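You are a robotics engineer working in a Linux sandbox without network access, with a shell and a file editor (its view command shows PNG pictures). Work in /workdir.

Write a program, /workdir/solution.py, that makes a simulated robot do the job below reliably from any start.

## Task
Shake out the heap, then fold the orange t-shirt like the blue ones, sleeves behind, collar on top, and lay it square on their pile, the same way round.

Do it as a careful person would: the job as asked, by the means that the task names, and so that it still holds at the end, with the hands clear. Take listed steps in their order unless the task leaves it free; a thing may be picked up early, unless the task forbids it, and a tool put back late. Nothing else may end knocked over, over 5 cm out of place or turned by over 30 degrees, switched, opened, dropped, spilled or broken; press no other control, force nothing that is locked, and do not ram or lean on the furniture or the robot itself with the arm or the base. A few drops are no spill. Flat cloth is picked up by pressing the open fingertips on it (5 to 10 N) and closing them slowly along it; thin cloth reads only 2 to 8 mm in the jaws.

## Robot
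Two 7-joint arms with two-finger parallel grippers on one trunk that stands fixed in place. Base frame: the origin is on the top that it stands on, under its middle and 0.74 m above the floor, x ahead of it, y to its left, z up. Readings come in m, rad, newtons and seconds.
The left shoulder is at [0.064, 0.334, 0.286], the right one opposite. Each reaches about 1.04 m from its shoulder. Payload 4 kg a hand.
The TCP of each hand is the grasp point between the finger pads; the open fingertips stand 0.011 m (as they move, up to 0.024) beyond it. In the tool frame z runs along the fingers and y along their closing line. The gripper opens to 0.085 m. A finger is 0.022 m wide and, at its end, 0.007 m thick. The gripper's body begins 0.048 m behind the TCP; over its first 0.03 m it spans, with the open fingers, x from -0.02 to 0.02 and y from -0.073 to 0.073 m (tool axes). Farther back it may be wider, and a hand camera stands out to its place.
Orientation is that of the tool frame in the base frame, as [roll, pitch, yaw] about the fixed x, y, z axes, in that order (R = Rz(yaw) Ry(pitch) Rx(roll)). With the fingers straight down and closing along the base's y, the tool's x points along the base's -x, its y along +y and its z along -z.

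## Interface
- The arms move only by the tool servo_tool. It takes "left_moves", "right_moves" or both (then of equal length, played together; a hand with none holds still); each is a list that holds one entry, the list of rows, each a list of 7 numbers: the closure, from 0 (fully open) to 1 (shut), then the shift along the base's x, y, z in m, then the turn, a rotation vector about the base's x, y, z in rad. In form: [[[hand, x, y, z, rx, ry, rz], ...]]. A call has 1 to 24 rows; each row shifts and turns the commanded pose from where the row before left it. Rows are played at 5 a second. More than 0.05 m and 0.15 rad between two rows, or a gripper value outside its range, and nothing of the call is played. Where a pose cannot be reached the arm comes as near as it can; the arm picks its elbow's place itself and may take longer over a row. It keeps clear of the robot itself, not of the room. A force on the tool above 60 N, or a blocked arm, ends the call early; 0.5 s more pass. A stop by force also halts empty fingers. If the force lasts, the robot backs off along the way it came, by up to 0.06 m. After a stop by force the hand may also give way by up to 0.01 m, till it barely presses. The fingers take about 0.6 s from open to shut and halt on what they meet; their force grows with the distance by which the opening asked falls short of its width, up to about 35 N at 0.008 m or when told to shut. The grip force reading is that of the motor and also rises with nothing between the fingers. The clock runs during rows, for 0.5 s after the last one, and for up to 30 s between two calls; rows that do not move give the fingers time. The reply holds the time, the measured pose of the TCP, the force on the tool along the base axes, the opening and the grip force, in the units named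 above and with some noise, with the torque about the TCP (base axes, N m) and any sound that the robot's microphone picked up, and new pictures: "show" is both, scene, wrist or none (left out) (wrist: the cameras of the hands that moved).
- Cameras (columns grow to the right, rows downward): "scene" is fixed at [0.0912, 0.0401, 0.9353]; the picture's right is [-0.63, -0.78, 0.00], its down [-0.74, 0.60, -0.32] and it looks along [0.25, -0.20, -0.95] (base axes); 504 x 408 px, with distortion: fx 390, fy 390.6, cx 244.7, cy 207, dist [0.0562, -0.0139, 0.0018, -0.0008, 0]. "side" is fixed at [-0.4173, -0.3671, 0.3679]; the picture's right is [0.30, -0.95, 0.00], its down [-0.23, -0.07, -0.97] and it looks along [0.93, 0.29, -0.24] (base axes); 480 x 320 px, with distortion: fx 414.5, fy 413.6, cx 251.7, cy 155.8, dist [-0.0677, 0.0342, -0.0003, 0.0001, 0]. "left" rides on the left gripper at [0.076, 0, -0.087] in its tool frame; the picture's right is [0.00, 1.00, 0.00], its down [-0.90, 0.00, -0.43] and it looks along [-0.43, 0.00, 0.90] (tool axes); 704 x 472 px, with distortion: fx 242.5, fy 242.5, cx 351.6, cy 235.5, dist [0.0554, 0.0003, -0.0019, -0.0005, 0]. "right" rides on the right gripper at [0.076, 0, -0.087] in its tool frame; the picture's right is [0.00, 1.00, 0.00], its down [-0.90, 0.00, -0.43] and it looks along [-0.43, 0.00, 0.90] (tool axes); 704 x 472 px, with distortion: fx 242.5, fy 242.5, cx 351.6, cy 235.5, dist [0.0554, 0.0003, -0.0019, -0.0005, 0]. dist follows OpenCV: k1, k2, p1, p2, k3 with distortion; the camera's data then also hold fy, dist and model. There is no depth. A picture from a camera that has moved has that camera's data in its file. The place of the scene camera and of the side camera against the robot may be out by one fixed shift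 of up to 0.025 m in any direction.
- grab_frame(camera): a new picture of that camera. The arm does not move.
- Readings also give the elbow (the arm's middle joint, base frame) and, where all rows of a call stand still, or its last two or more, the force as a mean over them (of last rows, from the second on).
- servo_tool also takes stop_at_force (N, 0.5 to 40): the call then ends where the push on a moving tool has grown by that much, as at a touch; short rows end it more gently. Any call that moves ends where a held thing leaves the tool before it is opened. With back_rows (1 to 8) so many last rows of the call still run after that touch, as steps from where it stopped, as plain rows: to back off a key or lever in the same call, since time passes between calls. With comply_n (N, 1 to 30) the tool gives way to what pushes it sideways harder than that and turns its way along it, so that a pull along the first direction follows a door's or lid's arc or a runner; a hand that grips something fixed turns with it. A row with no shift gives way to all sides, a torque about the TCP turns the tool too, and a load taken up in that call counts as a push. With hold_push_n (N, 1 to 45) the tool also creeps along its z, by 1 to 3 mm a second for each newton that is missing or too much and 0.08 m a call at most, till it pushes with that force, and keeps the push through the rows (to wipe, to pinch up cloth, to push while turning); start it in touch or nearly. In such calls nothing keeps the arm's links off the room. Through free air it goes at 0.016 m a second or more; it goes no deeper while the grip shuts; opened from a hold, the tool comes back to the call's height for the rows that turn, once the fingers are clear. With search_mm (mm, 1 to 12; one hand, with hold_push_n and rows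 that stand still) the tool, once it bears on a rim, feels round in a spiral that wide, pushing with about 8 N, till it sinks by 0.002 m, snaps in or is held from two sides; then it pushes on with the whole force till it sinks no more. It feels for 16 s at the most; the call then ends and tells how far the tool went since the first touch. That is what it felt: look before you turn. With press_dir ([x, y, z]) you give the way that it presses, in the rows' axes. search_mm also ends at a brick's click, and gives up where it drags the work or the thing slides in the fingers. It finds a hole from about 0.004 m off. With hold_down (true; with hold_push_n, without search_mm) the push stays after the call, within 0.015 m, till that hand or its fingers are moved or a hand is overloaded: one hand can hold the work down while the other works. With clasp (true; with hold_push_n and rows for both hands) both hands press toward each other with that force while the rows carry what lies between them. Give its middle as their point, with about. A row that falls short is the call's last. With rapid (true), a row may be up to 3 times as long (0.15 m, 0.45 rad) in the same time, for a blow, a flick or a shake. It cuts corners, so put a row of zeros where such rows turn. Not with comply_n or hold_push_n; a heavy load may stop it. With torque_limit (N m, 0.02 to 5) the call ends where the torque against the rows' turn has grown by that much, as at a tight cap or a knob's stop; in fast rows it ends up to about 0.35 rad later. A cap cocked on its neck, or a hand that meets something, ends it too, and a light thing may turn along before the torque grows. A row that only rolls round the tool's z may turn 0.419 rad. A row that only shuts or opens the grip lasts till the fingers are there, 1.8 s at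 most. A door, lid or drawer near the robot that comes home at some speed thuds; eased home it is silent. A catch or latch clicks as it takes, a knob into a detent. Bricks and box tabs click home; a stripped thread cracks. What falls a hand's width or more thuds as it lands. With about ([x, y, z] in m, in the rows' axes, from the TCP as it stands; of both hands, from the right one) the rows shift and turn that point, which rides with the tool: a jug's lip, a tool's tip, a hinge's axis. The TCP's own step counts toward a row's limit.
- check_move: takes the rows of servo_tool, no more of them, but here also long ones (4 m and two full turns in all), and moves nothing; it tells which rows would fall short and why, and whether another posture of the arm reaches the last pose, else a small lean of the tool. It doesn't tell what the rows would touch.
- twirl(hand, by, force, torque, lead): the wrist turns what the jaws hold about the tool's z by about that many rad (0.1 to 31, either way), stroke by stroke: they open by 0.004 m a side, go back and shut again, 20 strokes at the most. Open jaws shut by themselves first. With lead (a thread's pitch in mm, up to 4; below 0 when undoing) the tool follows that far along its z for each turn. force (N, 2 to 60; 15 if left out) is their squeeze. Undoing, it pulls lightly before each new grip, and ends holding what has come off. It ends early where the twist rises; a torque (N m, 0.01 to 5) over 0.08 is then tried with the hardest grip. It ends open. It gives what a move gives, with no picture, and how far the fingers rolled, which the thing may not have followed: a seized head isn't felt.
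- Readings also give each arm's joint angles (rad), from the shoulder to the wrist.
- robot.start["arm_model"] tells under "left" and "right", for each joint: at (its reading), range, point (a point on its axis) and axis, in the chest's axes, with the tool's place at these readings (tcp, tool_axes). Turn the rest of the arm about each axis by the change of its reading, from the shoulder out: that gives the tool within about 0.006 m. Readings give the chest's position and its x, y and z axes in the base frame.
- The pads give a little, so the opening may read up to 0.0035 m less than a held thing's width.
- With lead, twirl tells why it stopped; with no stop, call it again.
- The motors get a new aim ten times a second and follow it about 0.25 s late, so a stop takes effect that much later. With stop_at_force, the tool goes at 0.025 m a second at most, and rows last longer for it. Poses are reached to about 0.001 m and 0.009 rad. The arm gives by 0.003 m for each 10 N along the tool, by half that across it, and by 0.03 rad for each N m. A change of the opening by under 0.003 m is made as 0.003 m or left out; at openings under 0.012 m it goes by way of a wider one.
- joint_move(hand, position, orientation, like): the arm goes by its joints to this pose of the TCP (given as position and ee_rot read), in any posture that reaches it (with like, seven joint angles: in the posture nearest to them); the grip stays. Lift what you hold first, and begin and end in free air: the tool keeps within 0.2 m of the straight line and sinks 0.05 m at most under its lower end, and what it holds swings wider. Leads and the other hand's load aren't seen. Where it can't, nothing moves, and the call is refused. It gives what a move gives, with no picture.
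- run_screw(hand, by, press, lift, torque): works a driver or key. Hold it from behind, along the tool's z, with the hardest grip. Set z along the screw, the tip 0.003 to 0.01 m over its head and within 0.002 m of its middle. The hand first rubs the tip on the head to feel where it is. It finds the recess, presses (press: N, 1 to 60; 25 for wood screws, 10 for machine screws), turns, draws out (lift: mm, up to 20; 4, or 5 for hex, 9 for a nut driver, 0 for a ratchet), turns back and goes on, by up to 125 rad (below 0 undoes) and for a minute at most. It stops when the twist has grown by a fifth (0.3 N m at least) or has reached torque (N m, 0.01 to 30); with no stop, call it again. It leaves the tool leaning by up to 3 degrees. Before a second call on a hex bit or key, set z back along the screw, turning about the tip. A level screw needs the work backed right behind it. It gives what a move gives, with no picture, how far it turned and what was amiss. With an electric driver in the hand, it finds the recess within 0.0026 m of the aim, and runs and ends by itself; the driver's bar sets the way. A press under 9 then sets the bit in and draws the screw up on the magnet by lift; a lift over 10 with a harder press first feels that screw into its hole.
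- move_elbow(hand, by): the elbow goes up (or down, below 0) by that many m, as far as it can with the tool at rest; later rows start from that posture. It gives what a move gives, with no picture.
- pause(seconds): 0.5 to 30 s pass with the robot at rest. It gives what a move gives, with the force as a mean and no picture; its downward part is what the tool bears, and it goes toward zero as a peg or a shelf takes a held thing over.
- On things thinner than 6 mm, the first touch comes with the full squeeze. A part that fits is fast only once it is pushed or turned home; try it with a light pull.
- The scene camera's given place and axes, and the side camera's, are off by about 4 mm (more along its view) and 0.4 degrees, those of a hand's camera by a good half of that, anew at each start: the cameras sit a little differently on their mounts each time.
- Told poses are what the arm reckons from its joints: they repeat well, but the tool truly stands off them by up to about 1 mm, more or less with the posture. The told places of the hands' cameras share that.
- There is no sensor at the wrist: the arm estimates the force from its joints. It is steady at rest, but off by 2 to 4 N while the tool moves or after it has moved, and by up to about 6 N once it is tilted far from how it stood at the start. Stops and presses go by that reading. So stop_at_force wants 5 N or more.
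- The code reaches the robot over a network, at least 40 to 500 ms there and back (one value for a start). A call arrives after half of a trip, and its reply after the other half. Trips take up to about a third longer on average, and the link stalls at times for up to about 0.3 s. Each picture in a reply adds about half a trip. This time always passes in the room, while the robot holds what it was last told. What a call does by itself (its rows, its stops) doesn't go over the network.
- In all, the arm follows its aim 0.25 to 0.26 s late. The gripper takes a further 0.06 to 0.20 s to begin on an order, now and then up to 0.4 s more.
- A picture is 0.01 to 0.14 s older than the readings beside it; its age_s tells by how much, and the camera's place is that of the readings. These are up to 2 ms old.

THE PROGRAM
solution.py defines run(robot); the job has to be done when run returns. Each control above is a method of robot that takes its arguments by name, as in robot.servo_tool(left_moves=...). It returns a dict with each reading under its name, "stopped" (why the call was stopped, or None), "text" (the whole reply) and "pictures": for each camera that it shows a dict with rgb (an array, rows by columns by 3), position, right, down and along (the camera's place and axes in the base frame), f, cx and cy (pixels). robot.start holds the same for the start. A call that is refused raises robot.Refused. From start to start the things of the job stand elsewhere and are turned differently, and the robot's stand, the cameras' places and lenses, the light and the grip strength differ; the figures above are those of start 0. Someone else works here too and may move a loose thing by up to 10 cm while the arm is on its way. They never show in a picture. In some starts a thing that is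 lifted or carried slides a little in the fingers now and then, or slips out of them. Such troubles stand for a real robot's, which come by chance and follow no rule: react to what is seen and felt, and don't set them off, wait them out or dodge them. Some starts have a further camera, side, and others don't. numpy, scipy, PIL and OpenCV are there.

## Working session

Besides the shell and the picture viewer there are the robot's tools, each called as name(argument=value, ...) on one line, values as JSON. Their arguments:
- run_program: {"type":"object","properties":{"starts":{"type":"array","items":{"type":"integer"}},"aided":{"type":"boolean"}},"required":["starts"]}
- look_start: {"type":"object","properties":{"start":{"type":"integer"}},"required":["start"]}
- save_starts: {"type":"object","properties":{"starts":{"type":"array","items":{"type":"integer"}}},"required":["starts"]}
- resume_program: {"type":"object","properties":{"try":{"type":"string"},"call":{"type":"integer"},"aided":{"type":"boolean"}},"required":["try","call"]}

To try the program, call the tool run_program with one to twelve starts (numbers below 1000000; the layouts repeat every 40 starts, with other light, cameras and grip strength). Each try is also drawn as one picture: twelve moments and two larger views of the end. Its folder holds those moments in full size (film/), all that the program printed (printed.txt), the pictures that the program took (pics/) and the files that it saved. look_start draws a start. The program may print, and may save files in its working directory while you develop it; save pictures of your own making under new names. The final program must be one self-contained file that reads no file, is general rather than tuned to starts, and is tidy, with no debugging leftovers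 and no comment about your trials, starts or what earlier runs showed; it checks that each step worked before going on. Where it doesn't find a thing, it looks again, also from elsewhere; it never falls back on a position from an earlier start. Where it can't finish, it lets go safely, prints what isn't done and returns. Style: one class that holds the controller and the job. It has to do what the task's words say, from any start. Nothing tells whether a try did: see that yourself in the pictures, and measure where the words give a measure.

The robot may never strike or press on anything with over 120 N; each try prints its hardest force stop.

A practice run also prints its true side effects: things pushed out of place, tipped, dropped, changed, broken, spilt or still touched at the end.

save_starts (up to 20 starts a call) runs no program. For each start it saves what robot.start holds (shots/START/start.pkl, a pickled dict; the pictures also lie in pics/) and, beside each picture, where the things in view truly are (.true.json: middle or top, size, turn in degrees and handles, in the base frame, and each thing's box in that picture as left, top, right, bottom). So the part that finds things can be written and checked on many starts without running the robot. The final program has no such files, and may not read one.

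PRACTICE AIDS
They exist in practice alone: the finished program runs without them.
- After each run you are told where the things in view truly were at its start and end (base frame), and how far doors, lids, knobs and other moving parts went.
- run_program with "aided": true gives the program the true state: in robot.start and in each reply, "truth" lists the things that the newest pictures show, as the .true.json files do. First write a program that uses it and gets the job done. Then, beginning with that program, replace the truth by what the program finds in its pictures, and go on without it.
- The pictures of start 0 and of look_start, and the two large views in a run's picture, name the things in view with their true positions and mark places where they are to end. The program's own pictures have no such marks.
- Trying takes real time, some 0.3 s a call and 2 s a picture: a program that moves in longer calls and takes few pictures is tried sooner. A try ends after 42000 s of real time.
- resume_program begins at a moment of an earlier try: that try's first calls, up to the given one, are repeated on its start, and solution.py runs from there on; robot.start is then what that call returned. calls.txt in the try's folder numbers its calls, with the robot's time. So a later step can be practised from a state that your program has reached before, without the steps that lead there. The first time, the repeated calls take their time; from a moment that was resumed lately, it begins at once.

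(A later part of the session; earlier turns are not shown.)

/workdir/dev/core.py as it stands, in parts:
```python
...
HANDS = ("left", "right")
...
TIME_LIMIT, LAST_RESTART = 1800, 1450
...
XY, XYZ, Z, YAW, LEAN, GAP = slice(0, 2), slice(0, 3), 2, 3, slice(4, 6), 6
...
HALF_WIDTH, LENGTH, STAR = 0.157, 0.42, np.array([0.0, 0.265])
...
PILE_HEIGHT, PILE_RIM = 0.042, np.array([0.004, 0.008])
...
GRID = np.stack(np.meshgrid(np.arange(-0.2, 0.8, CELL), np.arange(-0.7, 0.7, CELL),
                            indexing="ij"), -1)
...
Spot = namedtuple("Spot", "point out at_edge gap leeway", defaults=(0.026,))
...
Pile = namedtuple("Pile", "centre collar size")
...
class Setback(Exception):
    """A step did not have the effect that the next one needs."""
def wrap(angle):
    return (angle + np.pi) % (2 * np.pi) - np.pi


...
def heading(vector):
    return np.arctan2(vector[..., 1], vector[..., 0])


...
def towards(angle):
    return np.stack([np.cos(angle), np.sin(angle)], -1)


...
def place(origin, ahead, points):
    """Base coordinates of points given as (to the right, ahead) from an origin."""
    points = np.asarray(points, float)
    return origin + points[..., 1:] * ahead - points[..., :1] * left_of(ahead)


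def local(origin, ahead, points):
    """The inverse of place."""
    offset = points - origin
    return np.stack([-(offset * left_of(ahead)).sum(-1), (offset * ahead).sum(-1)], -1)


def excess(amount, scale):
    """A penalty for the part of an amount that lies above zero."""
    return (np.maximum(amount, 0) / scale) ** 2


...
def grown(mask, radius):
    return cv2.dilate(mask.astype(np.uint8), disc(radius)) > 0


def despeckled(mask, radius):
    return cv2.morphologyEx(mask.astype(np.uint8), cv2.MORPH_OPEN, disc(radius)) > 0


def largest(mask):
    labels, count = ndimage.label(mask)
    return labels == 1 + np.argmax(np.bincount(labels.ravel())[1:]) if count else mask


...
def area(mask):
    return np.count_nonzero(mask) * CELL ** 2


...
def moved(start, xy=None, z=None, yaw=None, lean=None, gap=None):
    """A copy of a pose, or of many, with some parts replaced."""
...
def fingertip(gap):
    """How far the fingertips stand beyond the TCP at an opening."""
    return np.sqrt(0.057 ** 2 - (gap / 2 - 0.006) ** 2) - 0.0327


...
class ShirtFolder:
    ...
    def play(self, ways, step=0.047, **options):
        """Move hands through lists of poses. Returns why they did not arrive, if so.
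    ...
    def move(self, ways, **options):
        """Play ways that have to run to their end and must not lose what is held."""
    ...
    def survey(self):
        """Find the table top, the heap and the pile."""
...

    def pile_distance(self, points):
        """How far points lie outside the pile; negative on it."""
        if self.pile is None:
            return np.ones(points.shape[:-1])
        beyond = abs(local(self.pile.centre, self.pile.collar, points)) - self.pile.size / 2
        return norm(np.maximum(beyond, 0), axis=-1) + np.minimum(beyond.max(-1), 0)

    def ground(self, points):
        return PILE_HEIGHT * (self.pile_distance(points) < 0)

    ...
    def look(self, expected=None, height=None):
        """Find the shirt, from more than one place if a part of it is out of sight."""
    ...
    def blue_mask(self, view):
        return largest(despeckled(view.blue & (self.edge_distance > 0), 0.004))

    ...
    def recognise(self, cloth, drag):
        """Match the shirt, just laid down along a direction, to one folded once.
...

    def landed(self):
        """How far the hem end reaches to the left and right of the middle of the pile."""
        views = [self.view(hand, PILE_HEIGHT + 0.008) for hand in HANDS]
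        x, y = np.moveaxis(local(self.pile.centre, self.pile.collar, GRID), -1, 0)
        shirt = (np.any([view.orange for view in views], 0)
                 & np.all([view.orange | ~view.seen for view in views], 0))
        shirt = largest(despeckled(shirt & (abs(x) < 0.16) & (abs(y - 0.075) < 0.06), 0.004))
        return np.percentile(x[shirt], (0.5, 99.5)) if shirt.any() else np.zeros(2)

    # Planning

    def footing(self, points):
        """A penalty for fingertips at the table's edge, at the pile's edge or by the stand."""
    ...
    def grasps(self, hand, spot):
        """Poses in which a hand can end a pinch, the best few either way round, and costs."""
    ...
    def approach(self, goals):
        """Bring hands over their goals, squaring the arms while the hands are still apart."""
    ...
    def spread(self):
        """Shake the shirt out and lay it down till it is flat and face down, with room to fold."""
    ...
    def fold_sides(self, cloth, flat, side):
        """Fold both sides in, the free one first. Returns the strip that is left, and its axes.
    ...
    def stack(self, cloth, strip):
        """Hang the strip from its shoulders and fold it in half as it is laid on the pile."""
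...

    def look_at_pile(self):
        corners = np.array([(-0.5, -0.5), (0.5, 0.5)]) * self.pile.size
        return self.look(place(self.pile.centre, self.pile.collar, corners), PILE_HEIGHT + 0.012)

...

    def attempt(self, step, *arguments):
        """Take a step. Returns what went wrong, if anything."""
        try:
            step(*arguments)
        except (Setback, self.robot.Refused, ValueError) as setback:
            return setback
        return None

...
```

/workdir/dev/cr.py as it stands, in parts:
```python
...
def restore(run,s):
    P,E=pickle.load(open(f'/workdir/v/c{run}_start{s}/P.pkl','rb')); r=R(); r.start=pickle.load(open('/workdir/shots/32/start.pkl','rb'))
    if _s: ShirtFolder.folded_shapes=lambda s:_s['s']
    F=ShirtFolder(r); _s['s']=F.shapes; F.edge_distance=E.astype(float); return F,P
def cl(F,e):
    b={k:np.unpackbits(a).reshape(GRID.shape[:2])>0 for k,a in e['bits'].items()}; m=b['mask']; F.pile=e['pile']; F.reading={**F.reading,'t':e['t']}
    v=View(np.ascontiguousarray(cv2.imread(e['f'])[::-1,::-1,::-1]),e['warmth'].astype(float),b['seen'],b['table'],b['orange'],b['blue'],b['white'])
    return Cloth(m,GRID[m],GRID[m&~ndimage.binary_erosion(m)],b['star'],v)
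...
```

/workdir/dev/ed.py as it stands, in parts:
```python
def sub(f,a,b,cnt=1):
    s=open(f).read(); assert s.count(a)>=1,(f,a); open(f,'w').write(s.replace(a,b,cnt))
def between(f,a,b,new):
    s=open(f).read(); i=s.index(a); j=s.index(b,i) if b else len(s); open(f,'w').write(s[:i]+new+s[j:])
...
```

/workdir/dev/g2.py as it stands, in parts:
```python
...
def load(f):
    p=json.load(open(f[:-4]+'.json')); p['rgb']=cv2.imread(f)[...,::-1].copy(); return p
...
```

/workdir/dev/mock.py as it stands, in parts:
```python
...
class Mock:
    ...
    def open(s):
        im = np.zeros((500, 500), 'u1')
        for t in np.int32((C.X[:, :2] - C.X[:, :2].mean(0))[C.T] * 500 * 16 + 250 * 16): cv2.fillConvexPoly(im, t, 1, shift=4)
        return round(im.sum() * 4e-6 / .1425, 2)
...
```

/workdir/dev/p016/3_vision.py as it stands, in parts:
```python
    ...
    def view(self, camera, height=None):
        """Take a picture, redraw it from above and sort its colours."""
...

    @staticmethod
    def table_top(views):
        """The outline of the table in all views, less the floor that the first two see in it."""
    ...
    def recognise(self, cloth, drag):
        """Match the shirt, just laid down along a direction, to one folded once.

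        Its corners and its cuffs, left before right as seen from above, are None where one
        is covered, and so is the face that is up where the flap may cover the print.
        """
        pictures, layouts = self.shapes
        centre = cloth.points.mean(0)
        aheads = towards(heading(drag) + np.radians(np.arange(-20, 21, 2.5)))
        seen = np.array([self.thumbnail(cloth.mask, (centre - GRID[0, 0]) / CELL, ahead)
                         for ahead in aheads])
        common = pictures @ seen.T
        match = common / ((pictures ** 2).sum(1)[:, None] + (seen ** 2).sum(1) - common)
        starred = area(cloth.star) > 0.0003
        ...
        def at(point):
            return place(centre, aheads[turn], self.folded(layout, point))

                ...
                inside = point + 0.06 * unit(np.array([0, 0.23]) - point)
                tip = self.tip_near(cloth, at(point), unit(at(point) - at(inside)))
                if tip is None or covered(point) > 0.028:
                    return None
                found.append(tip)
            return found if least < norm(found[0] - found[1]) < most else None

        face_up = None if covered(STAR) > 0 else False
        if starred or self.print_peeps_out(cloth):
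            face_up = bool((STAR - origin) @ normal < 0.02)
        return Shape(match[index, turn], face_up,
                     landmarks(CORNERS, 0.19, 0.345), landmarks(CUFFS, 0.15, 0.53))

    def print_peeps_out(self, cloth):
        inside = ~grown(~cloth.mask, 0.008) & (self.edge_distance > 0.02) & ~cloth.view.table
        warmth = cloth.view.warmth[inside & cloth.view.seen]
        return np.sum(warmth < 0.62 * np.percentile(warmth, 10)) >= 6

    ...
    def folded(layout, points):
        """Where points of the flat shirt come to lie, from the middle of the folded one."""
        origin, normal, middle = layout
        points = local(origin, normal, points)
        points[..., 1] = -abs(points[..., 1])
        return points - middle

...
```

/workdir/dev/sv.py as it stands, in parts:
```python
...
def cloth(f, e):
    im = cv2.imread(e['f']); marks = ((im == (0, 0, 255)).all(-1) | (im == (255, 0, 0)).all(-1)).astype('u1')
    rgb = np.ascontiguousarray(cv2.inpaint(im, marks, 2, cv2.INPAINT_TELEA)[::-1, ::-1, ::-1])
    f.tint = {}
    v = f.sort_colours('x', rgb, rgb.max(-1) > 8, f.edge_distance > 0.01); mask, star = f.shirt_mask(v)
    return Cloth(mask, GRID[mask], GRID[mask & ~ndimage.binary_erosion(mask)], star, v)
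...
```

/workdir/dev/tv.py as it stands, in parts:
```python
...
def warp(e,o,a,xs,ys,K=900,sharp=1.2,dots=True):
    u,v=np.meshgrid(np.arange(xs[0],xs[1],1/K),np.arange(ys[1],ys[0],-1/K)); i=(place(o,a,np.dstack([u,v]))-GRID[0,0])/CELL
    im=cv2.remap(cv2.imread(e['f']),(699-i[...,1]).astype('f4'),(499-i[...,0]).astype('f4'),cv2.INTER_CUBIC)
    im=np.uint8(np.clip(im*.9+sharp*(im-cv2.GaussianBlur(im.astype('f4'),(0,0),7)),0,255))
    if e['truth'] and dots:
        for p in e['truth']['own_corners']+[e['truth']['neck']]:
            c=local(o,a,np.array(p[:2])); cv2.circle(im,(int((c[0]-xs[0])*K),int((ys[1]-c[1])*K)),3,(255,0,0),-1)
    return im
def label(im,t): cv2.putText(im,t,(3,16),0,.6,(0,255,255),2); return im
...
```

View /workdir/v/a.png

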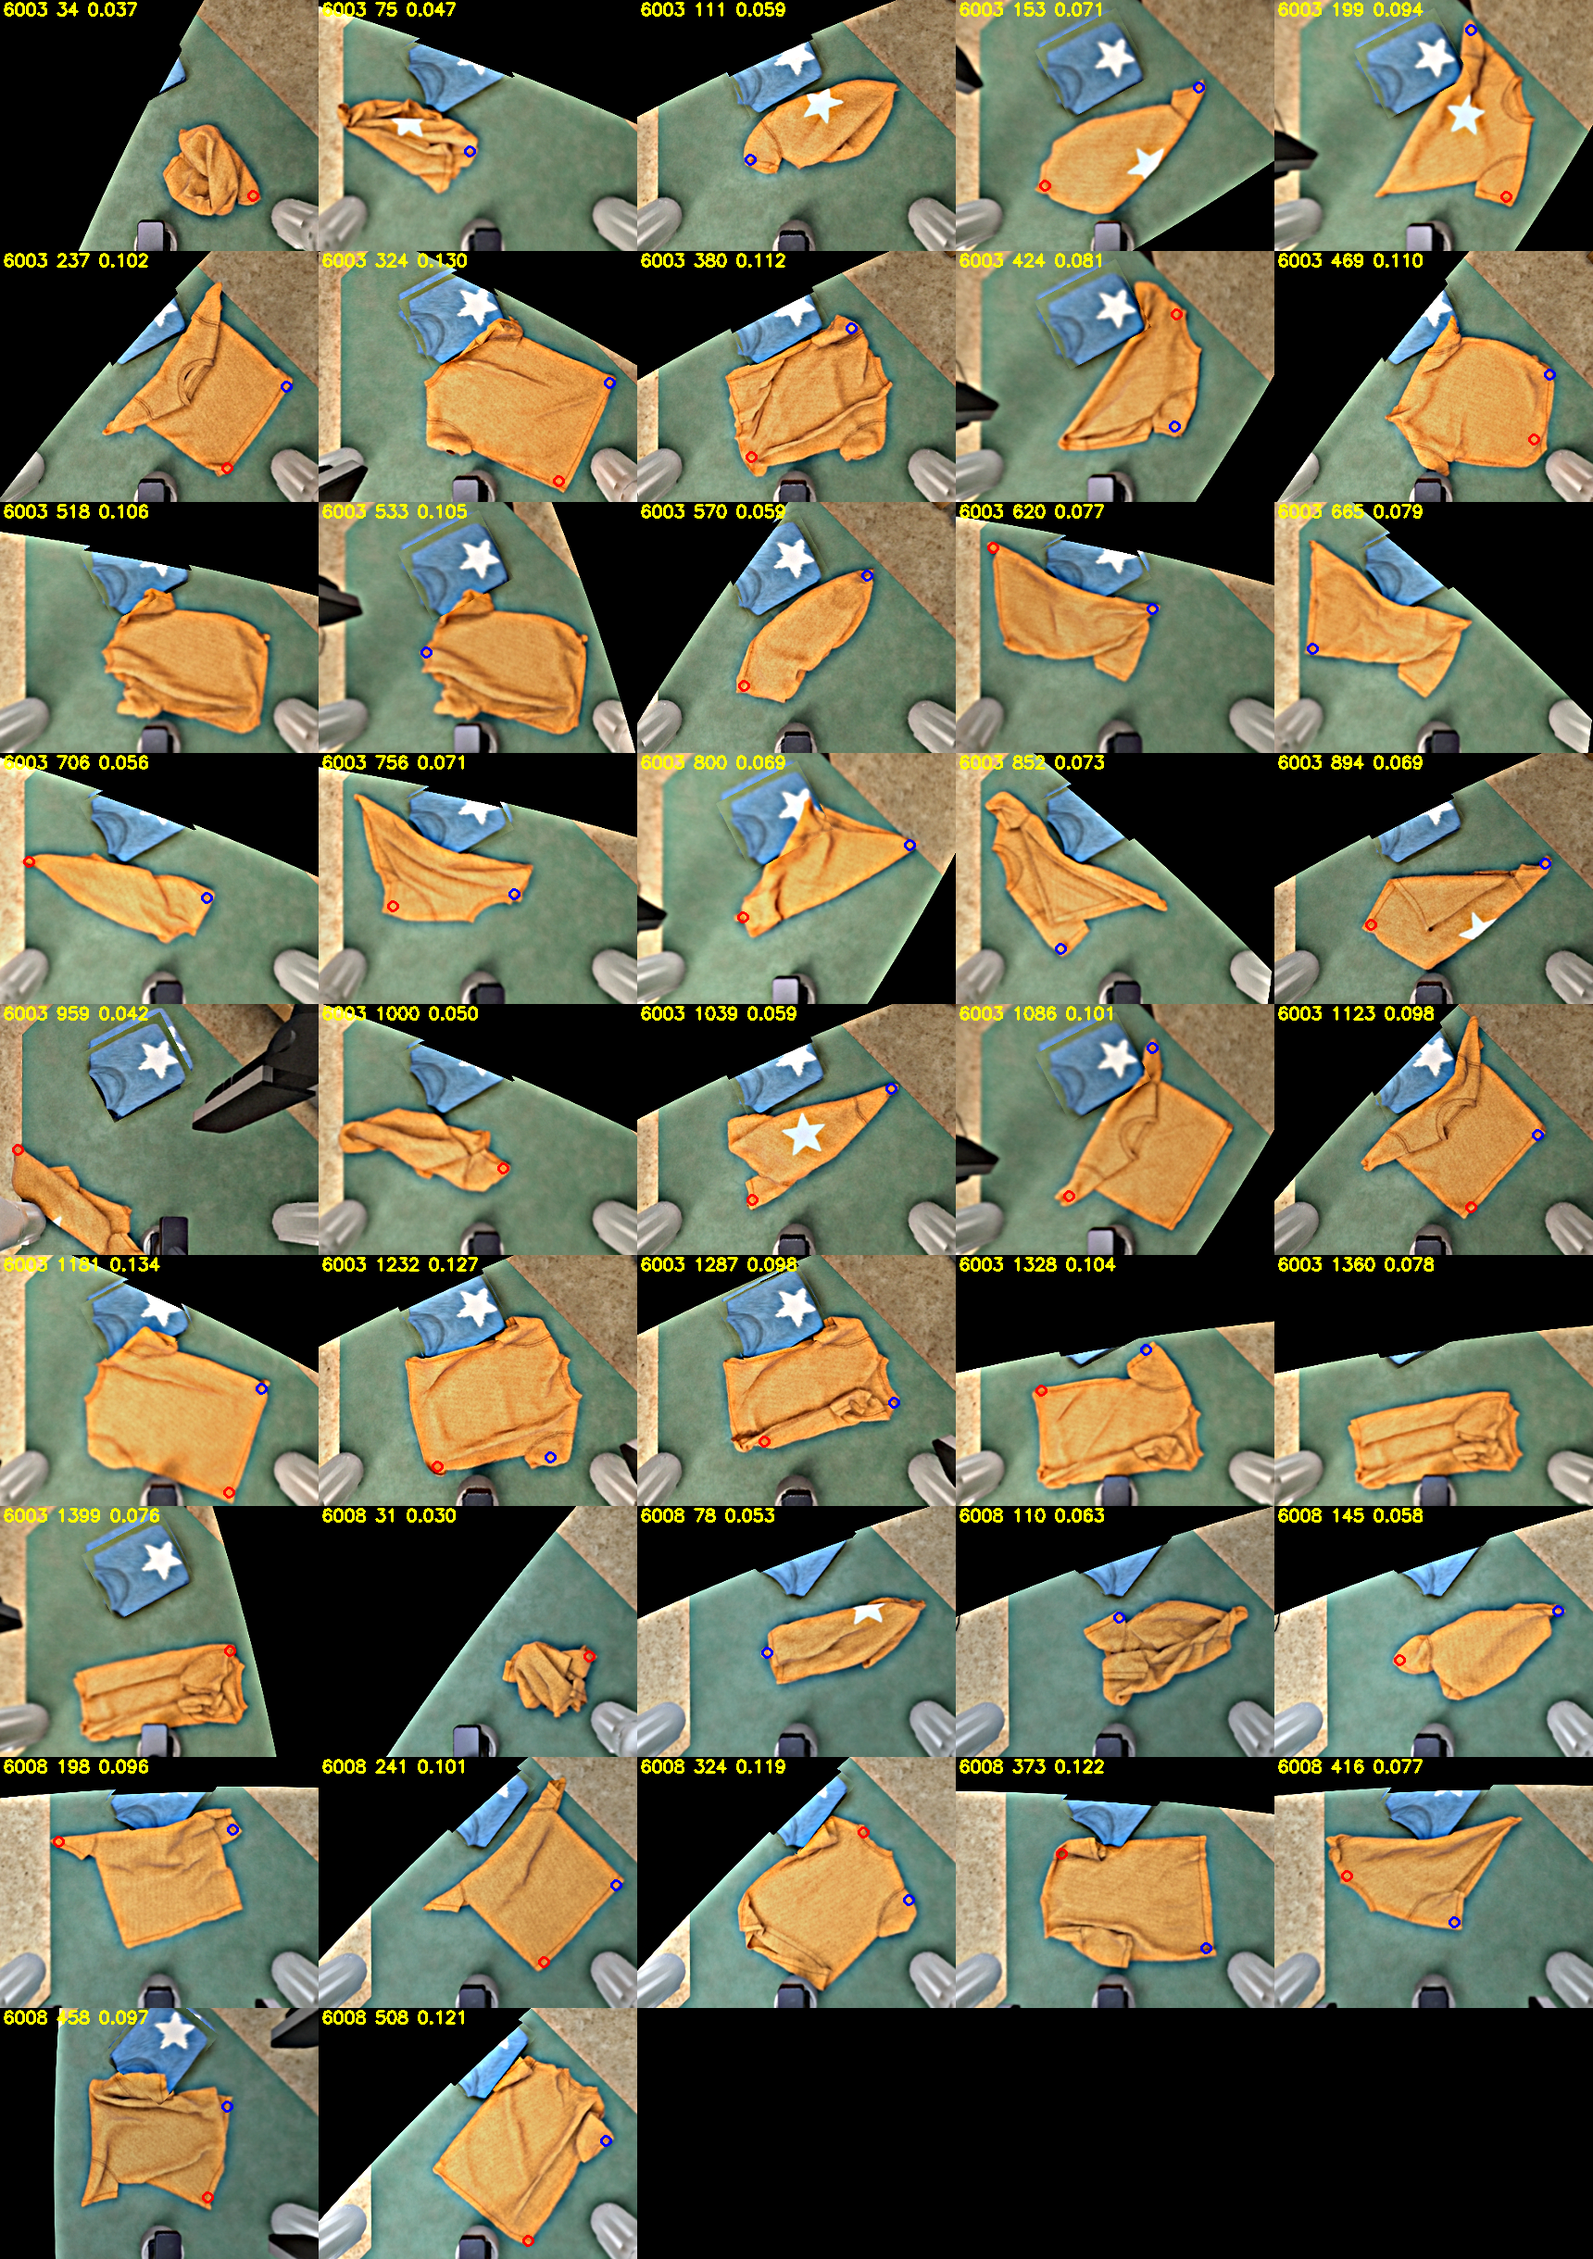

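```bash
cd /workdir/dev; cat ed.py build.py; cat > e17.py <<'E'
from ed import *
# face rule
sub(V,'''        if starred or self.print_peeps_out(cloth):
            face_up = bool((STAR - origin) @ normal < 0.02)
''','''        shown = GRID[cloth.star if starred else self.peeping_print(cloth)]
        if len(shown) >= 6:
            on_flap = (STAR - origin) @ normal
            wraps_round = (area(cloth.star) < 0.001
                           and (at(origin) - shown.mean(0)) @ aheads[turn] < 0.022)
            face_up = bool(on_flap > 0 if wraps_round else on_flap < 0.02)
''')
sub(V,'''        is covered, and so is the face that is up where the flap may cover the print.
''','''        is covered, and so is the face that is up where the flap may cover the print. A tip
        of the print that wraps round the fold means that the rest of it lies underneath.
''')
between(V,'    def print_peeps_out(self, cloth):','    @staticmethod\n    def folded(','''    def peeping_print(self, cloth):
        inside = (~grown(~cloth.mask, 0.008) & (self.edge_distance > 0.02) & cloth.view.seen
                  & ~cloth.view.table)
        return inside & (cloth.view.warmth < 0.62 * np.percentile(cloth.view.warmth[inside], 10))

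''')
E
cp -r p p017_base; python3 e17.py; sed -n '/def recognise/,/def folded(/p' p/3_vision.py | tail -32
```

```text
def sub(f,a,b,cnt=1):
    s=open(f).read(); assert s.count(a)>=1,(f,a); open(f,'w').write(s.replace(a,b,cnt))
def between(f,a,b,new):
    s=open(f).read(); i=s.index(a); j=s.index(b,i) if b else len(s); open(f,'w').write(s[:i]+new+s[j:])
H,M,V,P,D,J=('/workdir/dev/p/'+n+'.py' for n in ('1_head','2_motion','3_vision','4_plan','5_hand','6_job'))
import glob,sys
src=''.join(open(f).read() for f in sorted(glob.glob('/workdir/dev/p/[0-9]_*.py')))
open('/workdir/dev/core.py','w').write(src)
if len(sys.argv)>1:
    open('/workdir/solution.py','w').write(src+(open('/workdir/dev/'+sys.argv[1]+'.py').read() if sys.argv[1]!='final' else ''))

        def covered(point):
            twin = point - 2 * ((point - origin) @ normal) * normal
            return cv2.pointPolygonTest(OUTLINE.astype(np.float32), tuple(twin), True)

        def landmarks(points, least, most):
            found = []
            for point in points:
                inside = point + 0.06 * unit(np.array([0, 0.23]) - point)
                tip = self.tip_near(cloth, at(point), unit(at(point) - at(inside)))
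                if tip is None or covered(point) > 0.028:
                    return None
                found.append(tip)
            return found if least < norm(found[0] - found[1]) < most else None

        face_up = None if covered(STAR) > 0 else False
        shown = GRID[cloth.star if starred else self.peeping_print(cloth)]
        if len(shown) >= 6:
            on_flap = (STAR - origin) @ normal
            wraps_round = (area(cloth.star) < 0.001
                           and (at(origin) - shown.mean(0)) @ aheads[turn] < 0.022)
            face_up = bool(on_flap > 0 if wraps_round else on_flap < 0.02)
        return Shape(match[index, turn], face_up,
                     landmarks(CORNERS, 0.19, 0.345), landmarks(CUFFS, 0.15, 0.53))

    def peeping_print(self, cloth):
        inside = (~grown(~cloth.mask, 0.008) & (self.edge_distance > 0.02) & cloth.view.seen
                  & ~cloth.view.table)
        return inside & (cloth.view.warmth < 0.62 * np.percentile(cloth.view.warmth[inside], 10))

    @staticmethod
    def folded(layout, points):
```

```bash
cd /workdir/dev; python3 build.py; cat > c6.py <<'E'
from cr import *; from tv import warp,label,out
T=[]
for s in range(6000,6012):
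    F,P=restore('016',s)
    for i,e in enumerate(P):
        if e['tag']!='look' or i<3 or not(P[i-1]['tag']=='hover'==P[i-2]['tag']): continue
        c=cl(F,e)
        if area(c.star)>.0025 or area(c.mask)<.06 or (area(c.star)<=.0003 and F.peeping_print(c).sum()<6): continue
        best=max(((F.recognise(c,towards(a)),a) for a in np.radians(np.arange(0,360,40))),key=lambda z:z[0].match); sh,a=best
        if sh.match<.83: continue
        K=560; im=warp(e,c.points.mean(0),towards(a),(-.27,.27),(-.22,.22),K,dots=False)
        T.append(label(im,f"{s} {e['t']:.0f} up={sh.face_up} st{area(c.star)*1e4:.0f}"))
out(T,6)
E
time python3 c6.py
```

```text
real	0m5.769s
user	0m9.512s
sys	0m0.249s
```

View /workdir/v/a.png

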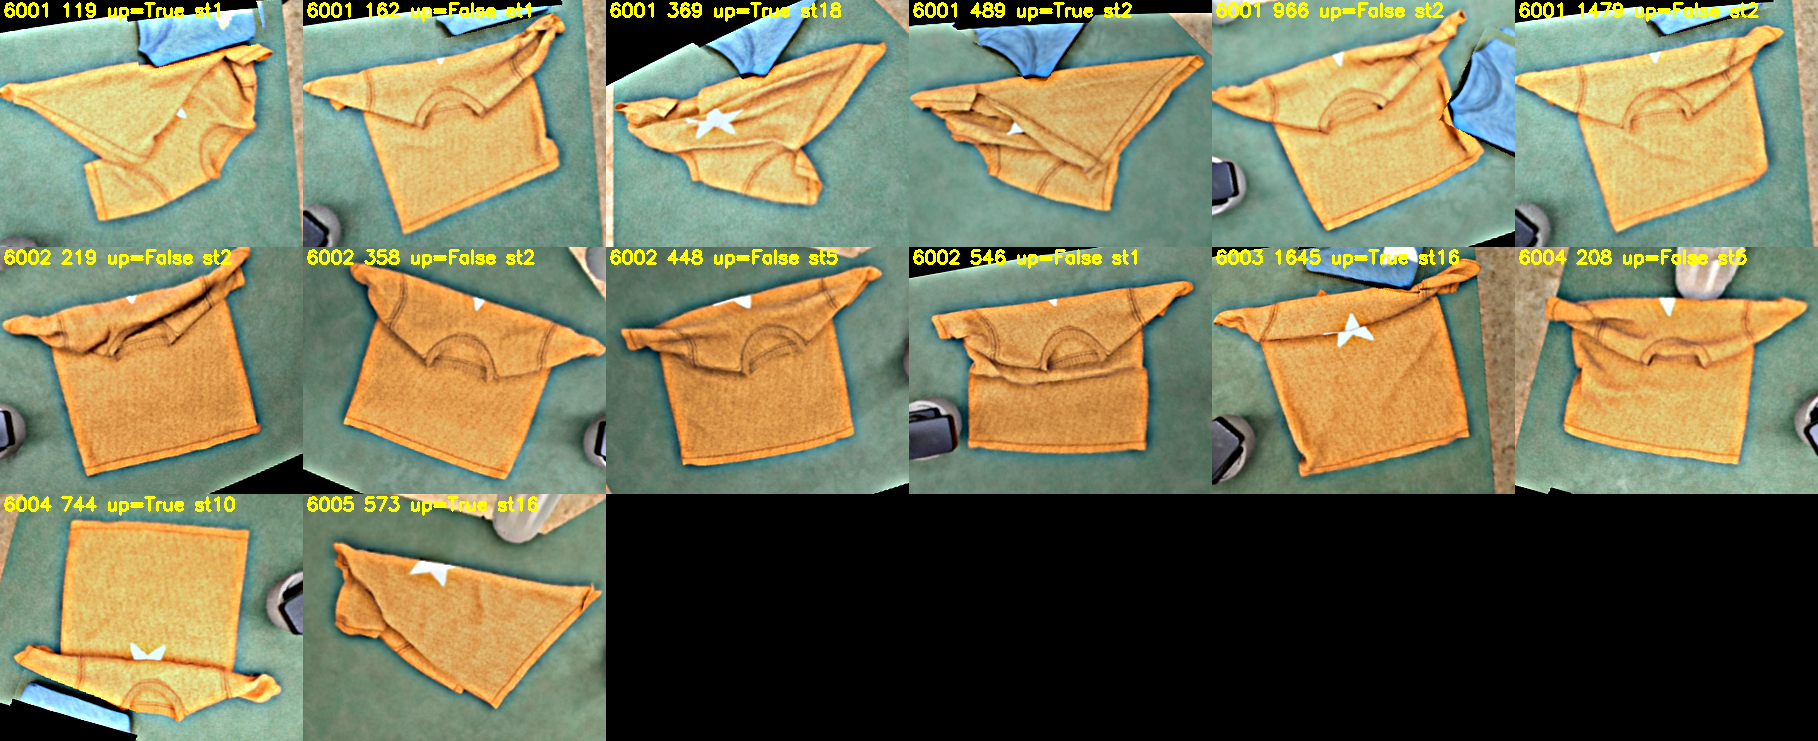

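```bash
cd /workdir/dev; cat > e18.py <<'E'
from ed import *
between(V,'    def landed(self):',None,'''    def landed(self):
        """How far the hem end reaches to the left and right of the middle of the pile.

        Each half is taken from the hand on its side, which sees what hangs over the edge.
        """
        x, y = np.moveaxis(local(self.pile.centre, self.pile.collar, GRID), -1, 0)
        left, right = (self.view(hand, PILE_HEIGHT + 0.008) for hand in HANDS)
        shirt = np.where(np.where(x > 0, left.seen, ~right.seen), left.orange, right.orange)
        shirt = largest(despeckled(shirt & (abs(x) < 0.16) & (abs(y - 0.075) < 0.06), 0.004))
        return np.percentile(x[shirt], (0.5, 99.5)) if shirt.any() else np.zeros(2)

''')
between(J,'    def look_at_pile(self):','    def attempt(','''    # Squaring

    def look_at_pile(self):
        corners = np.array([(-0.5, -0.5), (0.5, 0.5)]) * self.pile.size
        return self.look(place(self.pile.centre, self.pile.collar, corners), PILE_HEIGHT + 0.012)

    @staticmethod
    def margins(cloth, pile):
        """How far the shirt reaches beyond a pile, along its sides, its fold and its collar."""
        x, y = local(pile.centre, pile.collar, cloth.points).T
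        rows = abs(y - np.linspace(-0.085, 0.065, 7)[:, None]) < 0.004
        columns = abs(x - np.linspace(-0.06, 0.06, 5)[:, None]) < 0.004
        halves = np.array([x < 0, x > 0])
        side, end = pile.size / 2
        return ((rows * -x).max(1) - side, (rows * x).max(1) - side,
                (columns * -y).max(1) - end, (halves * y).max(1) - end)

    def fit_pile(self, cloth):
        """Where the pile would have to stand for the folded shirt to lie square on it."""
        fits = []
        for collar in towards(heading(self.pile.collar) + np.linspace(-0.4, 0.4, 41)):
            fit = Pile(cloth.points.mean(0), collar, self.pile.size)
            left, right, fold, neck = (part.mean() for part in self.margins(cloth, fit))
            fits.append(fit._replace(
                centre=place(fit.centre, collar, ((right - left) / 2, (neck - fold) / 2))))
        return min(fits, key=lambda fit: norm(np.concatenate(self.margins(cloth, fit))))

    def is_neat(self, cloth, pile):
        """Whether the shirt covers a pile and no more, with its print as on the others.

        At first it has to be well within the tolerance.
        """
        if area(cloth.star) < 0.0025:
            return False
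        limit = np.interp(self.reading["t"], (600, 1400), (0.017, 0.021))
        left, right, fold, collar = self.margins(cloth, pile)
        misses = np.r_[left, right, fold, collar, outside(pile, cloth.outline).max()]
        sizes = np.r_[np.median(left + right), left.max() + right.max(), fold.max() + collar.max()]
        x, y = local(pile.centre, pile.collar, GRID[cloth.star].mean(0))
        return (abs(misses).max() < limit and abs(sizes).max() < limit + 0.004
                and abs(x) < limit + 0.002 and y < -0.02)

    def nudge(self, fit):
        """Press open fingertips on the leading part of the folded shirt and slide it into place."""
        pile = self.pile

        def ways(spots, grasps, choice):
            return {hand: [moved(
                grasp, place(pile.centre, pile.collar, local(fit.centre, fit.collar, grasp[XY])),
                yaw=grasp[YAW] + wrap(heading(pile.collar) - heading(fit.collar)),
                lean=place(0, pile.collar, local(0, fit.collar, grasp[LEAN])))]
                for hand, grasp in grasps.items() if hand in spots}

        lead = np.clip(local(fit.centre, fit.collar, pile.centre) / 0.01, -1, 1) * (0.045, 0.05)
        spot = Spot(place(fit.centre, fit.collar, lead), heading(pile.centre - fit.centre), False,
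                    0.07, 0.0)
        plan = self.plan([spot], lambda hands: [(0, None)], ways)
        if plan.spots is None:
            raise Setback("the pile is out of reach")
        hand, = plan.spots
        start = moved(plan.grasps[hand], z=PILE_HEIGHT + fingertip(spot.gap) + 0.025, gap=spot.gap)
        self.approach({hand: start})
        self.move({hand: [start]})
        self.play({hand: [start, *ways([hand], {hand: start}, None)[hand]]}, step=0.006,
                  hold_push_n=6)
        self.move({hand: [moved(self.at[hand], z=start[Z] + rise) for rise in (0.01, 0.04, 0.1)]})

    def square_up(self):
        """Nudge the folded shirt till it lies square, if it can. Returns whether it is neat."""
        for nudges in (3, 2, 1, 0):
            cloth = self.look_at_pile()
            fit = self.fit_pile(cloth)
            offset = norm(fit.centre - self.pile.centre) + 0.1 * norm(fit.collar - self.pile.collar)
            if not nudges or offset < 0.009 or not self.is_neat(cloth, fit):
                break
            self.nudge(fit)
        astray = self.blue_mask(cloth.view) & (self.pile_distance(GRID) > 0.015)
        return self.is_neat(cloth, self.pile) and area(astray) < 0.0005

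    def do_job(self):
        if self.pile is None:
            self.survey()
        while True:
            self.stack(*self.fold_sides(*self.spread()))
            if self.square_up():
                return
            if self.reading["t"] > LAST_RESTART:
                print("The shirt lies folded on the pile, but not squarely.")
                return

''')
between(V,'        if self.pile is None:\n            return np.ones(points.shape[:-1])','    def ground(','''        return np.ones(points.shape[:-1]) if self.pile is None else outside(self.pile, points)

''')
sub(V,'''    def pile_distance(self, points):
        """How far points lie outside the pile; negative on it."""
''','''    def pile_distance(self, points):
''')
sub(H,'''def excess(amount, scale):''','''def outside(pile, points):
    """How far points lie outside a pile; negative on it."""
    beyond = abs(local(pile.centre, pile.collar, points)) - pile.size / 2
    return norm(np.maximum(beyond, 0), axis=-1) + np.minimum(beyond.max(-1), 0)


def excess(amount, scale):''')
E
python3 e18.py; python3 build.py; cat > c7.py <<'E'
from cr import *; from tv import warp,label,out
import time
T=[]
for s in range(6000,6012):
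    F,P=restore('016',s)
    for e in P:
        if e['tag']!='end': continue
        c=cl(F,e); p=e['pile']; t0=time.time(); f=F.fit_pile(c); dt=time.time()-t0; K=1000
        B=warp(e,f.centre,f.collar,(-.14,.14),(-.14,.14),K,dots=False); ok=F.is_neat(c,f)
        w,h=p.size/2; cv2.rectangle(B,(int((.14-w)*K),int((.14-h)*K)),(int((.14+w)*K),int((.14+h)*K)),(255,255,255),1)
        T.append(label(B,f"{s} t{e['t']:.0f} {F.is_neat(c,p)} {ok}"))
        print(s,int(e['t']),F.is_neat(c,p),ok,np.int_(1000*local(p.centre,p.collar,f.centre)),round(wrap(heading(f.collar)-heading(p.collar)),2),*[np.int_(1000*m) for m in F.margins(c,f)],'over',int(1000*outside(f,c.outline).max()),'star',np.int_(1000*local(f.centre,f.collar,GRID[c.star].mean(0))),round(area(F.blue_mask(c.view)&(F.pile_distance(GRID)>.015)),4))
print(dt); out(T,7)
for f in sorted(glob.glob('/tmp/land_*.pkl')):
    V,p,at=pickle.load(open(f,'rb')); F.pile=p; F.view=lambda h,z:V[h]; print(f[10:-4],np.int_(1000*F.landed()),end='; ')
E
time python3 c7.py
```

```text
6000 683 False False [10 16] 0.0 [ 8  7  8  9 10 11  8] [  7  17  18  14  16  11 -21] [2 5 9 9 8] [8 5] over 19 star [-22 -36] 0.0
6000 1068 True True [5 1] 0.02 [-1  0  0  0  3  2  0] [  1   1   0   1   4   6 -13] [4 5 6 6 6] [13 -1] over 13 star [-11 -43] 0.0
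6001 735 False False [ 2 -7] 0.02 [ -5  -6  -7  -8  -8 -14  -6] [-21  -5  -4  -4  -4  -5  -6] [ -7  -6  -7  -6 -16] [ -5 -12] over -4 star [ 10 -47] 0.0
6001 1256 False True [13 -9] 0.04 [-10  -9  -9  -7  -4  -3  -2] [-11 -11 -10 -10   1   1  -7] [ -6 -11 -10  -7  -8] [-11  -6] over 3 star [ -1 -53] 0.0
6002 947 False False [6 5] -0.02 [ -7  -9 -12 -14 -15 -15 -12] [ -8  -8  -9 -13 -14 -14 -17] [-5 -3 -4 -5 -5] [-10   0] over 0 star [ -4 -52] 0.0
6002 1311 True True [9 7] -0.08 [-4  0  0 -1 -5 -6 -4] [ 1 -2 -4 -4 -4 -6 -8] [  0   2   1  -4 -11] [-5  0] over 3 star [ -3 -50] 0.0
6004 1023 False True [-7 12] -0.1 [ 4  4  6  7  9 10 11] [4 8 7 7 7 9 2] [ 1 -1 -1 -2 -5] [-1  0] over 12 star [-13 -42] 0.0
6004 1532 False True [-8 -7] -0.04 [0 0 0 1 2 3 3] [ 0  0  3  3  3  2 -1] [-2 -1  0  0  1] [ 5 -6] over 5 star [-16 -47] 0.0
6005 396 False True [ 3 16] -0.06 [-7 -8 -7 -7 -5 -4 -3] [-6 -7 -7 -5 -6 -7 -8] [ -6  -6  -7  -9 -11] [-7 -8] over -3 star [ -1 -58] 0.0
6005 1076 False False [12  5] -0.06 [-13 -15 -15 -15 -10  -7  -5] [-18 -15 -11  -9  -7  -9 -11] [-11  -9  -9 -11  -9] [-11  -9] over -5 star [-18 -65] 0.0
6005 1773 True True [ 3 16] 0.04 [-2 -1 -2  0  0 -1 -6] [ -3  -1   1   4   4  -2 -13] [-3 -2 -2  2  3] [ 3 -4] over 5 star [-15 -48] 0.0
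6006 545 False False [ 0 10] 0.02 [14 14 13 12 18 14  9] [ 6 13 15 17 18 19  3] [-3 -1  0  0 -1] [ 0 -2] over 20 star [  0 -39] 0.0
6006 1111 False True [13 44] 0.32 [-1 -1  0  1  5  5  5] [-1  0  2  4  6  4  0] [-5 -4 -6 -6 -7] [ -2 -10] over 6 star [  6 -49] 0.0
6007 548 False False [-1  8] -0.08 [20 20 12 13 13  6 -4] [11 12 13 14 18 13  6] [ -3 -11 -11  -8  -7] [-10  -6] over 23 star [  4 -49] 0.0
6007 1017 False True [-8 11] -0.06 [-6 -6 -4 -2 -2 -4 -1] [-4 -6 -3 -1  0 -2 -9] [0 1 2 3 2] [0 4] over 4 star [ -7 -49] 0.0
6007 1395 True True [1 0] 0.0 [-7 -5 -3  0  1  0 -4] [-4 -4 -4 -2  0  2 -7] [ 0  0 -2 -1 -2] [ 3 -6] over 3 star [  0 -46] 0.0
6008 729 True True [-2 -6] 0.02 [6 5 4 3 3 4 3] [3 6 7 6 4 4 0] [-8 -5 -4 -5 -9] [ -2 -10] over 7 star [  2 -49] 0.0
6009 521 True True [-3  5] -0.04 [-3  2  4  3  0 -2  0] [ 0  0  0  1  1  0 -2] [-4 -4 -4 -5 -5] [-7 -3] over 4 star [ 12 -47] 0.0
6010 497 True True [0 3] 0.0 [ 1 -1 -3 -1 -2 -2  1] [ 0  0 -1 -1 -2 -2 -1] [-1 -1 -1 -1 -3] [ 0 -3] over 2 star [ -5 -52] 0.0
6011 394 True True [0 0] 0.0 [ 6  4  0  0  1  0 -5] [ 3  4  2  2  1 -2 -7] [-6 -3 -2 -2 -6] [-7 -1] over 6 star [  5 -47] 0.0
0.057582855224609375
6000_0659 [-64 147]; 6000_0666 [-83 127]; 6000_1055 [-66 106]; 6001_0714 [-33 114]; 6001_0722 [-59  88]; 6001_1227 [-72 113]; 6001_1235 [-85 108]; 6001_1242 [-91 107]; 6002_0924 [-52 109]; 6002_0933 [-80  81]; 6002_1289 [-60 103]; 6002_1297 [-86  81]; 6004_0994 [-100   95]; 6004_1002 [-96 102]; 6004_1010 [-98 100]; 6004_1508 [-103   71]; 6004_1518 [-88  86]; 6005_0379 [-65  80]; 6005_1059 [-52  75]; 6005_1757 [-64  98]; 6006_0513 [-79 115]; 6006_0522 [-107  114]; 6006_0531 [-114  112]; 6006_1080 [-76  99]; 6006_1090 [-87  98]; 6006_1099 [-88  99]; 6007_0519 [-47 154]; 6007_0526 [-81 102]; 6007_0533 [-83 111]; 6007_0998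 [-65 106]; 6007_1005 [-80  86]; 6007_1381 [-83  95]; 6008_0705 [-75 107]; 6008_0713 [-94  91]; 6009_0496 [-74 104]; 6009_0504 [-90  95]; 6010_0469 [-71 104]; 6010_0478 [-92  83]; 6011_0373 [-54 118]; 6011_0381 [-86  89]; 
real	0m4.346s
user	0m4.083s
sys	0m0.347s
```

View /workdir/v/a.png

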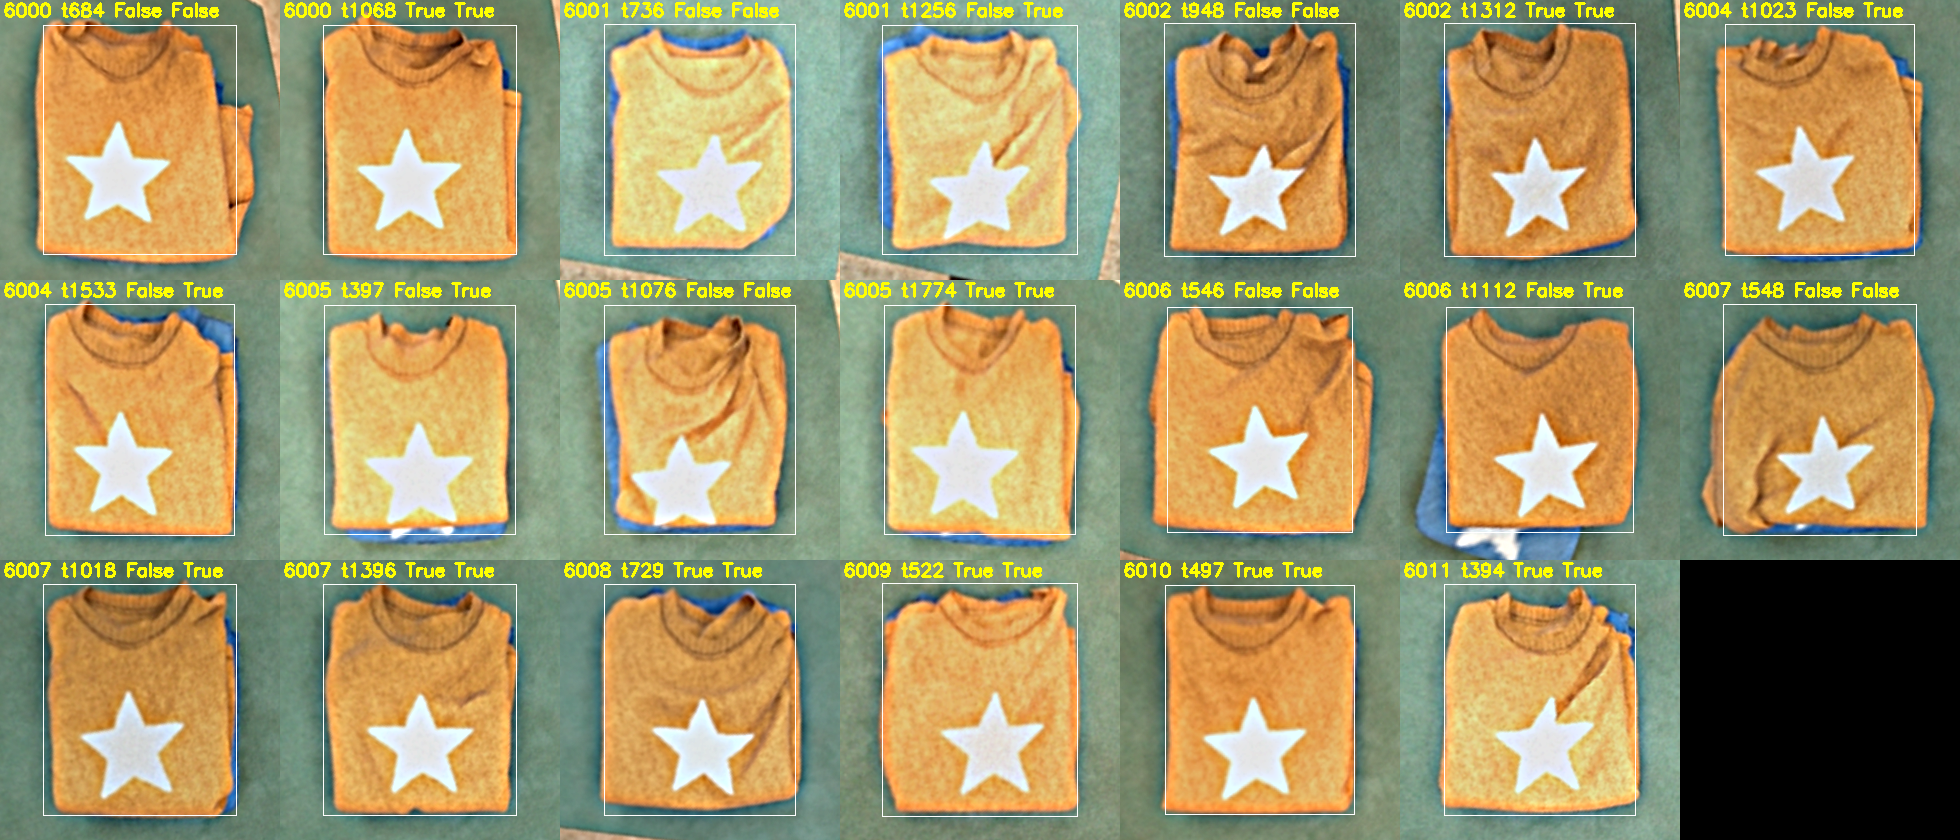

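```bash
cd /workdir/dev; cat x7.py; grep -n "def \|hold_push" $(grep -l "class .*Mock\|def servo_tool" *.py | head -3) | head -50
```

```text
"""mock from a flat shirt"""
import sys,time; sys.path.insert(0,'/workdir/dev')
import mock; from mock import Mock, os, np
S=int(sys.argv[1])
G={}; exec(open('/workdir/dev/core.py').read()+open('/workdir/dev/dbg.py').read().replace('MOCK = False','MOCK = True'),G)
class Proxy:
    def __init__(s,m): s.m=m; s.start=m.start; s.Refused=m.Refused; s.film=m.film; s.shot=m.shot
    def __getattr__(s,k): return lambda **kw: getattr(s.m,k)(**kw)
d=f'/workdir/runs/mock_start{S}'; os.system(f'rm -rf {d}'); os.makedirs(d); os.chdir(d)
m=Mock(S,bend=.018); t=time.time()
D=G['Dbg']; orig=D.spread
def spread(s):
    if s.lays: raise G['Stop']
    l=s.lay_places(G['BY_THE_HEM'],G['HANDS'])[0][1]; c=l.end-.184*l.drag
    m.flat(c,float(G['heading'](-l.drag)),False); s.centre=c; cloth=s.look(); s.lays.append(G['Laid'](G['BY_THE_HEM'],l))
    flat=s.fit_flat(cloth,-l.drag); side=s.free_side(cloth.points.mean(0),flat.ahead); s.log('is flat',s.is_flat(cloth,flat,side)); s.log(s.fold_costs(cloth.points,flat)); return cloth,flat,side
D.spread=spread
def fs(s,cloth,flat,side):
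    s.tag="side"; q=G["local"](flat.hem,flat.ahead,cloth.points); return cloth._replace(points=cloth.points[abs(q[:,0])<.092]),flat
D.fold_sides=fs
G['run'](Proxy(m))
open('log.txt','a').write('\n'.join(map(str,m.notes))+f'\nmingap {m.mingap} t {m.t} real {time.time()-t}\n')
mock.py:9:def ext(w): return 0.024 - (0.0567 - np.sqrt(0.057 ** 2 - (w / 2 - 0.006) ** 2))
mock.py:10:def starpoly(c, r):
mock.py:22:def spheres(p, R, P, w):
mock.py:30:def ico():
mock.py:38:    def __init__(s, start, heap=True, bend=0.022, film=None, slip=0.0):
mock.py:55:    def setpile(s, c, a):
mock.py:57:    def heap(s, c, seed):
mock.py:71:    def flat(s, c, a, up=True):
mock.py:74:    def note(s, t):
mock.py:76:    def reply(s, cams=(), stopped=None):
mock.py:85:    def open(s):
mock.py:89:    def camera(s, c):
mock.py:97:    def render(s, c):
mock.py:121:    def grab_frame(s, camera): s.wait(.3); return s.reply([camera])
mock.py:122:    def pause(s, seconds): s.wait(seconds); return s.reply()
mock.py:123:    def wait(s, t):
mock.py:125:    def shot(s, tag=''):
mock.py:127:    def catch(s, h):
mock.py:136:    def drop(s, h):
mock.py:138:    def tick(s, goal):
mock.py:172:    def servo_tool(s, left_moves=None, right_moves=None, rapid=False, stop_at_force=None, show=None, **kw):
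mock.py:192:    def joint_move(s, hand, position, orientation, like=None):
mock.py:194:    def move_elbow(s, hand, by):
mock.py:204:    def topview(s, c=None, size=300):
mock0.py:6:    def __init__(s,i):
mock0.py:8:    def servo_tool(s,left_moves=None,right_moves=None,rapid=False,**k):
mock0.py:21:    def joint_move(s,hand,position,orientation,like):
mock0.py:23:    def grab_frame(s,camera):
```

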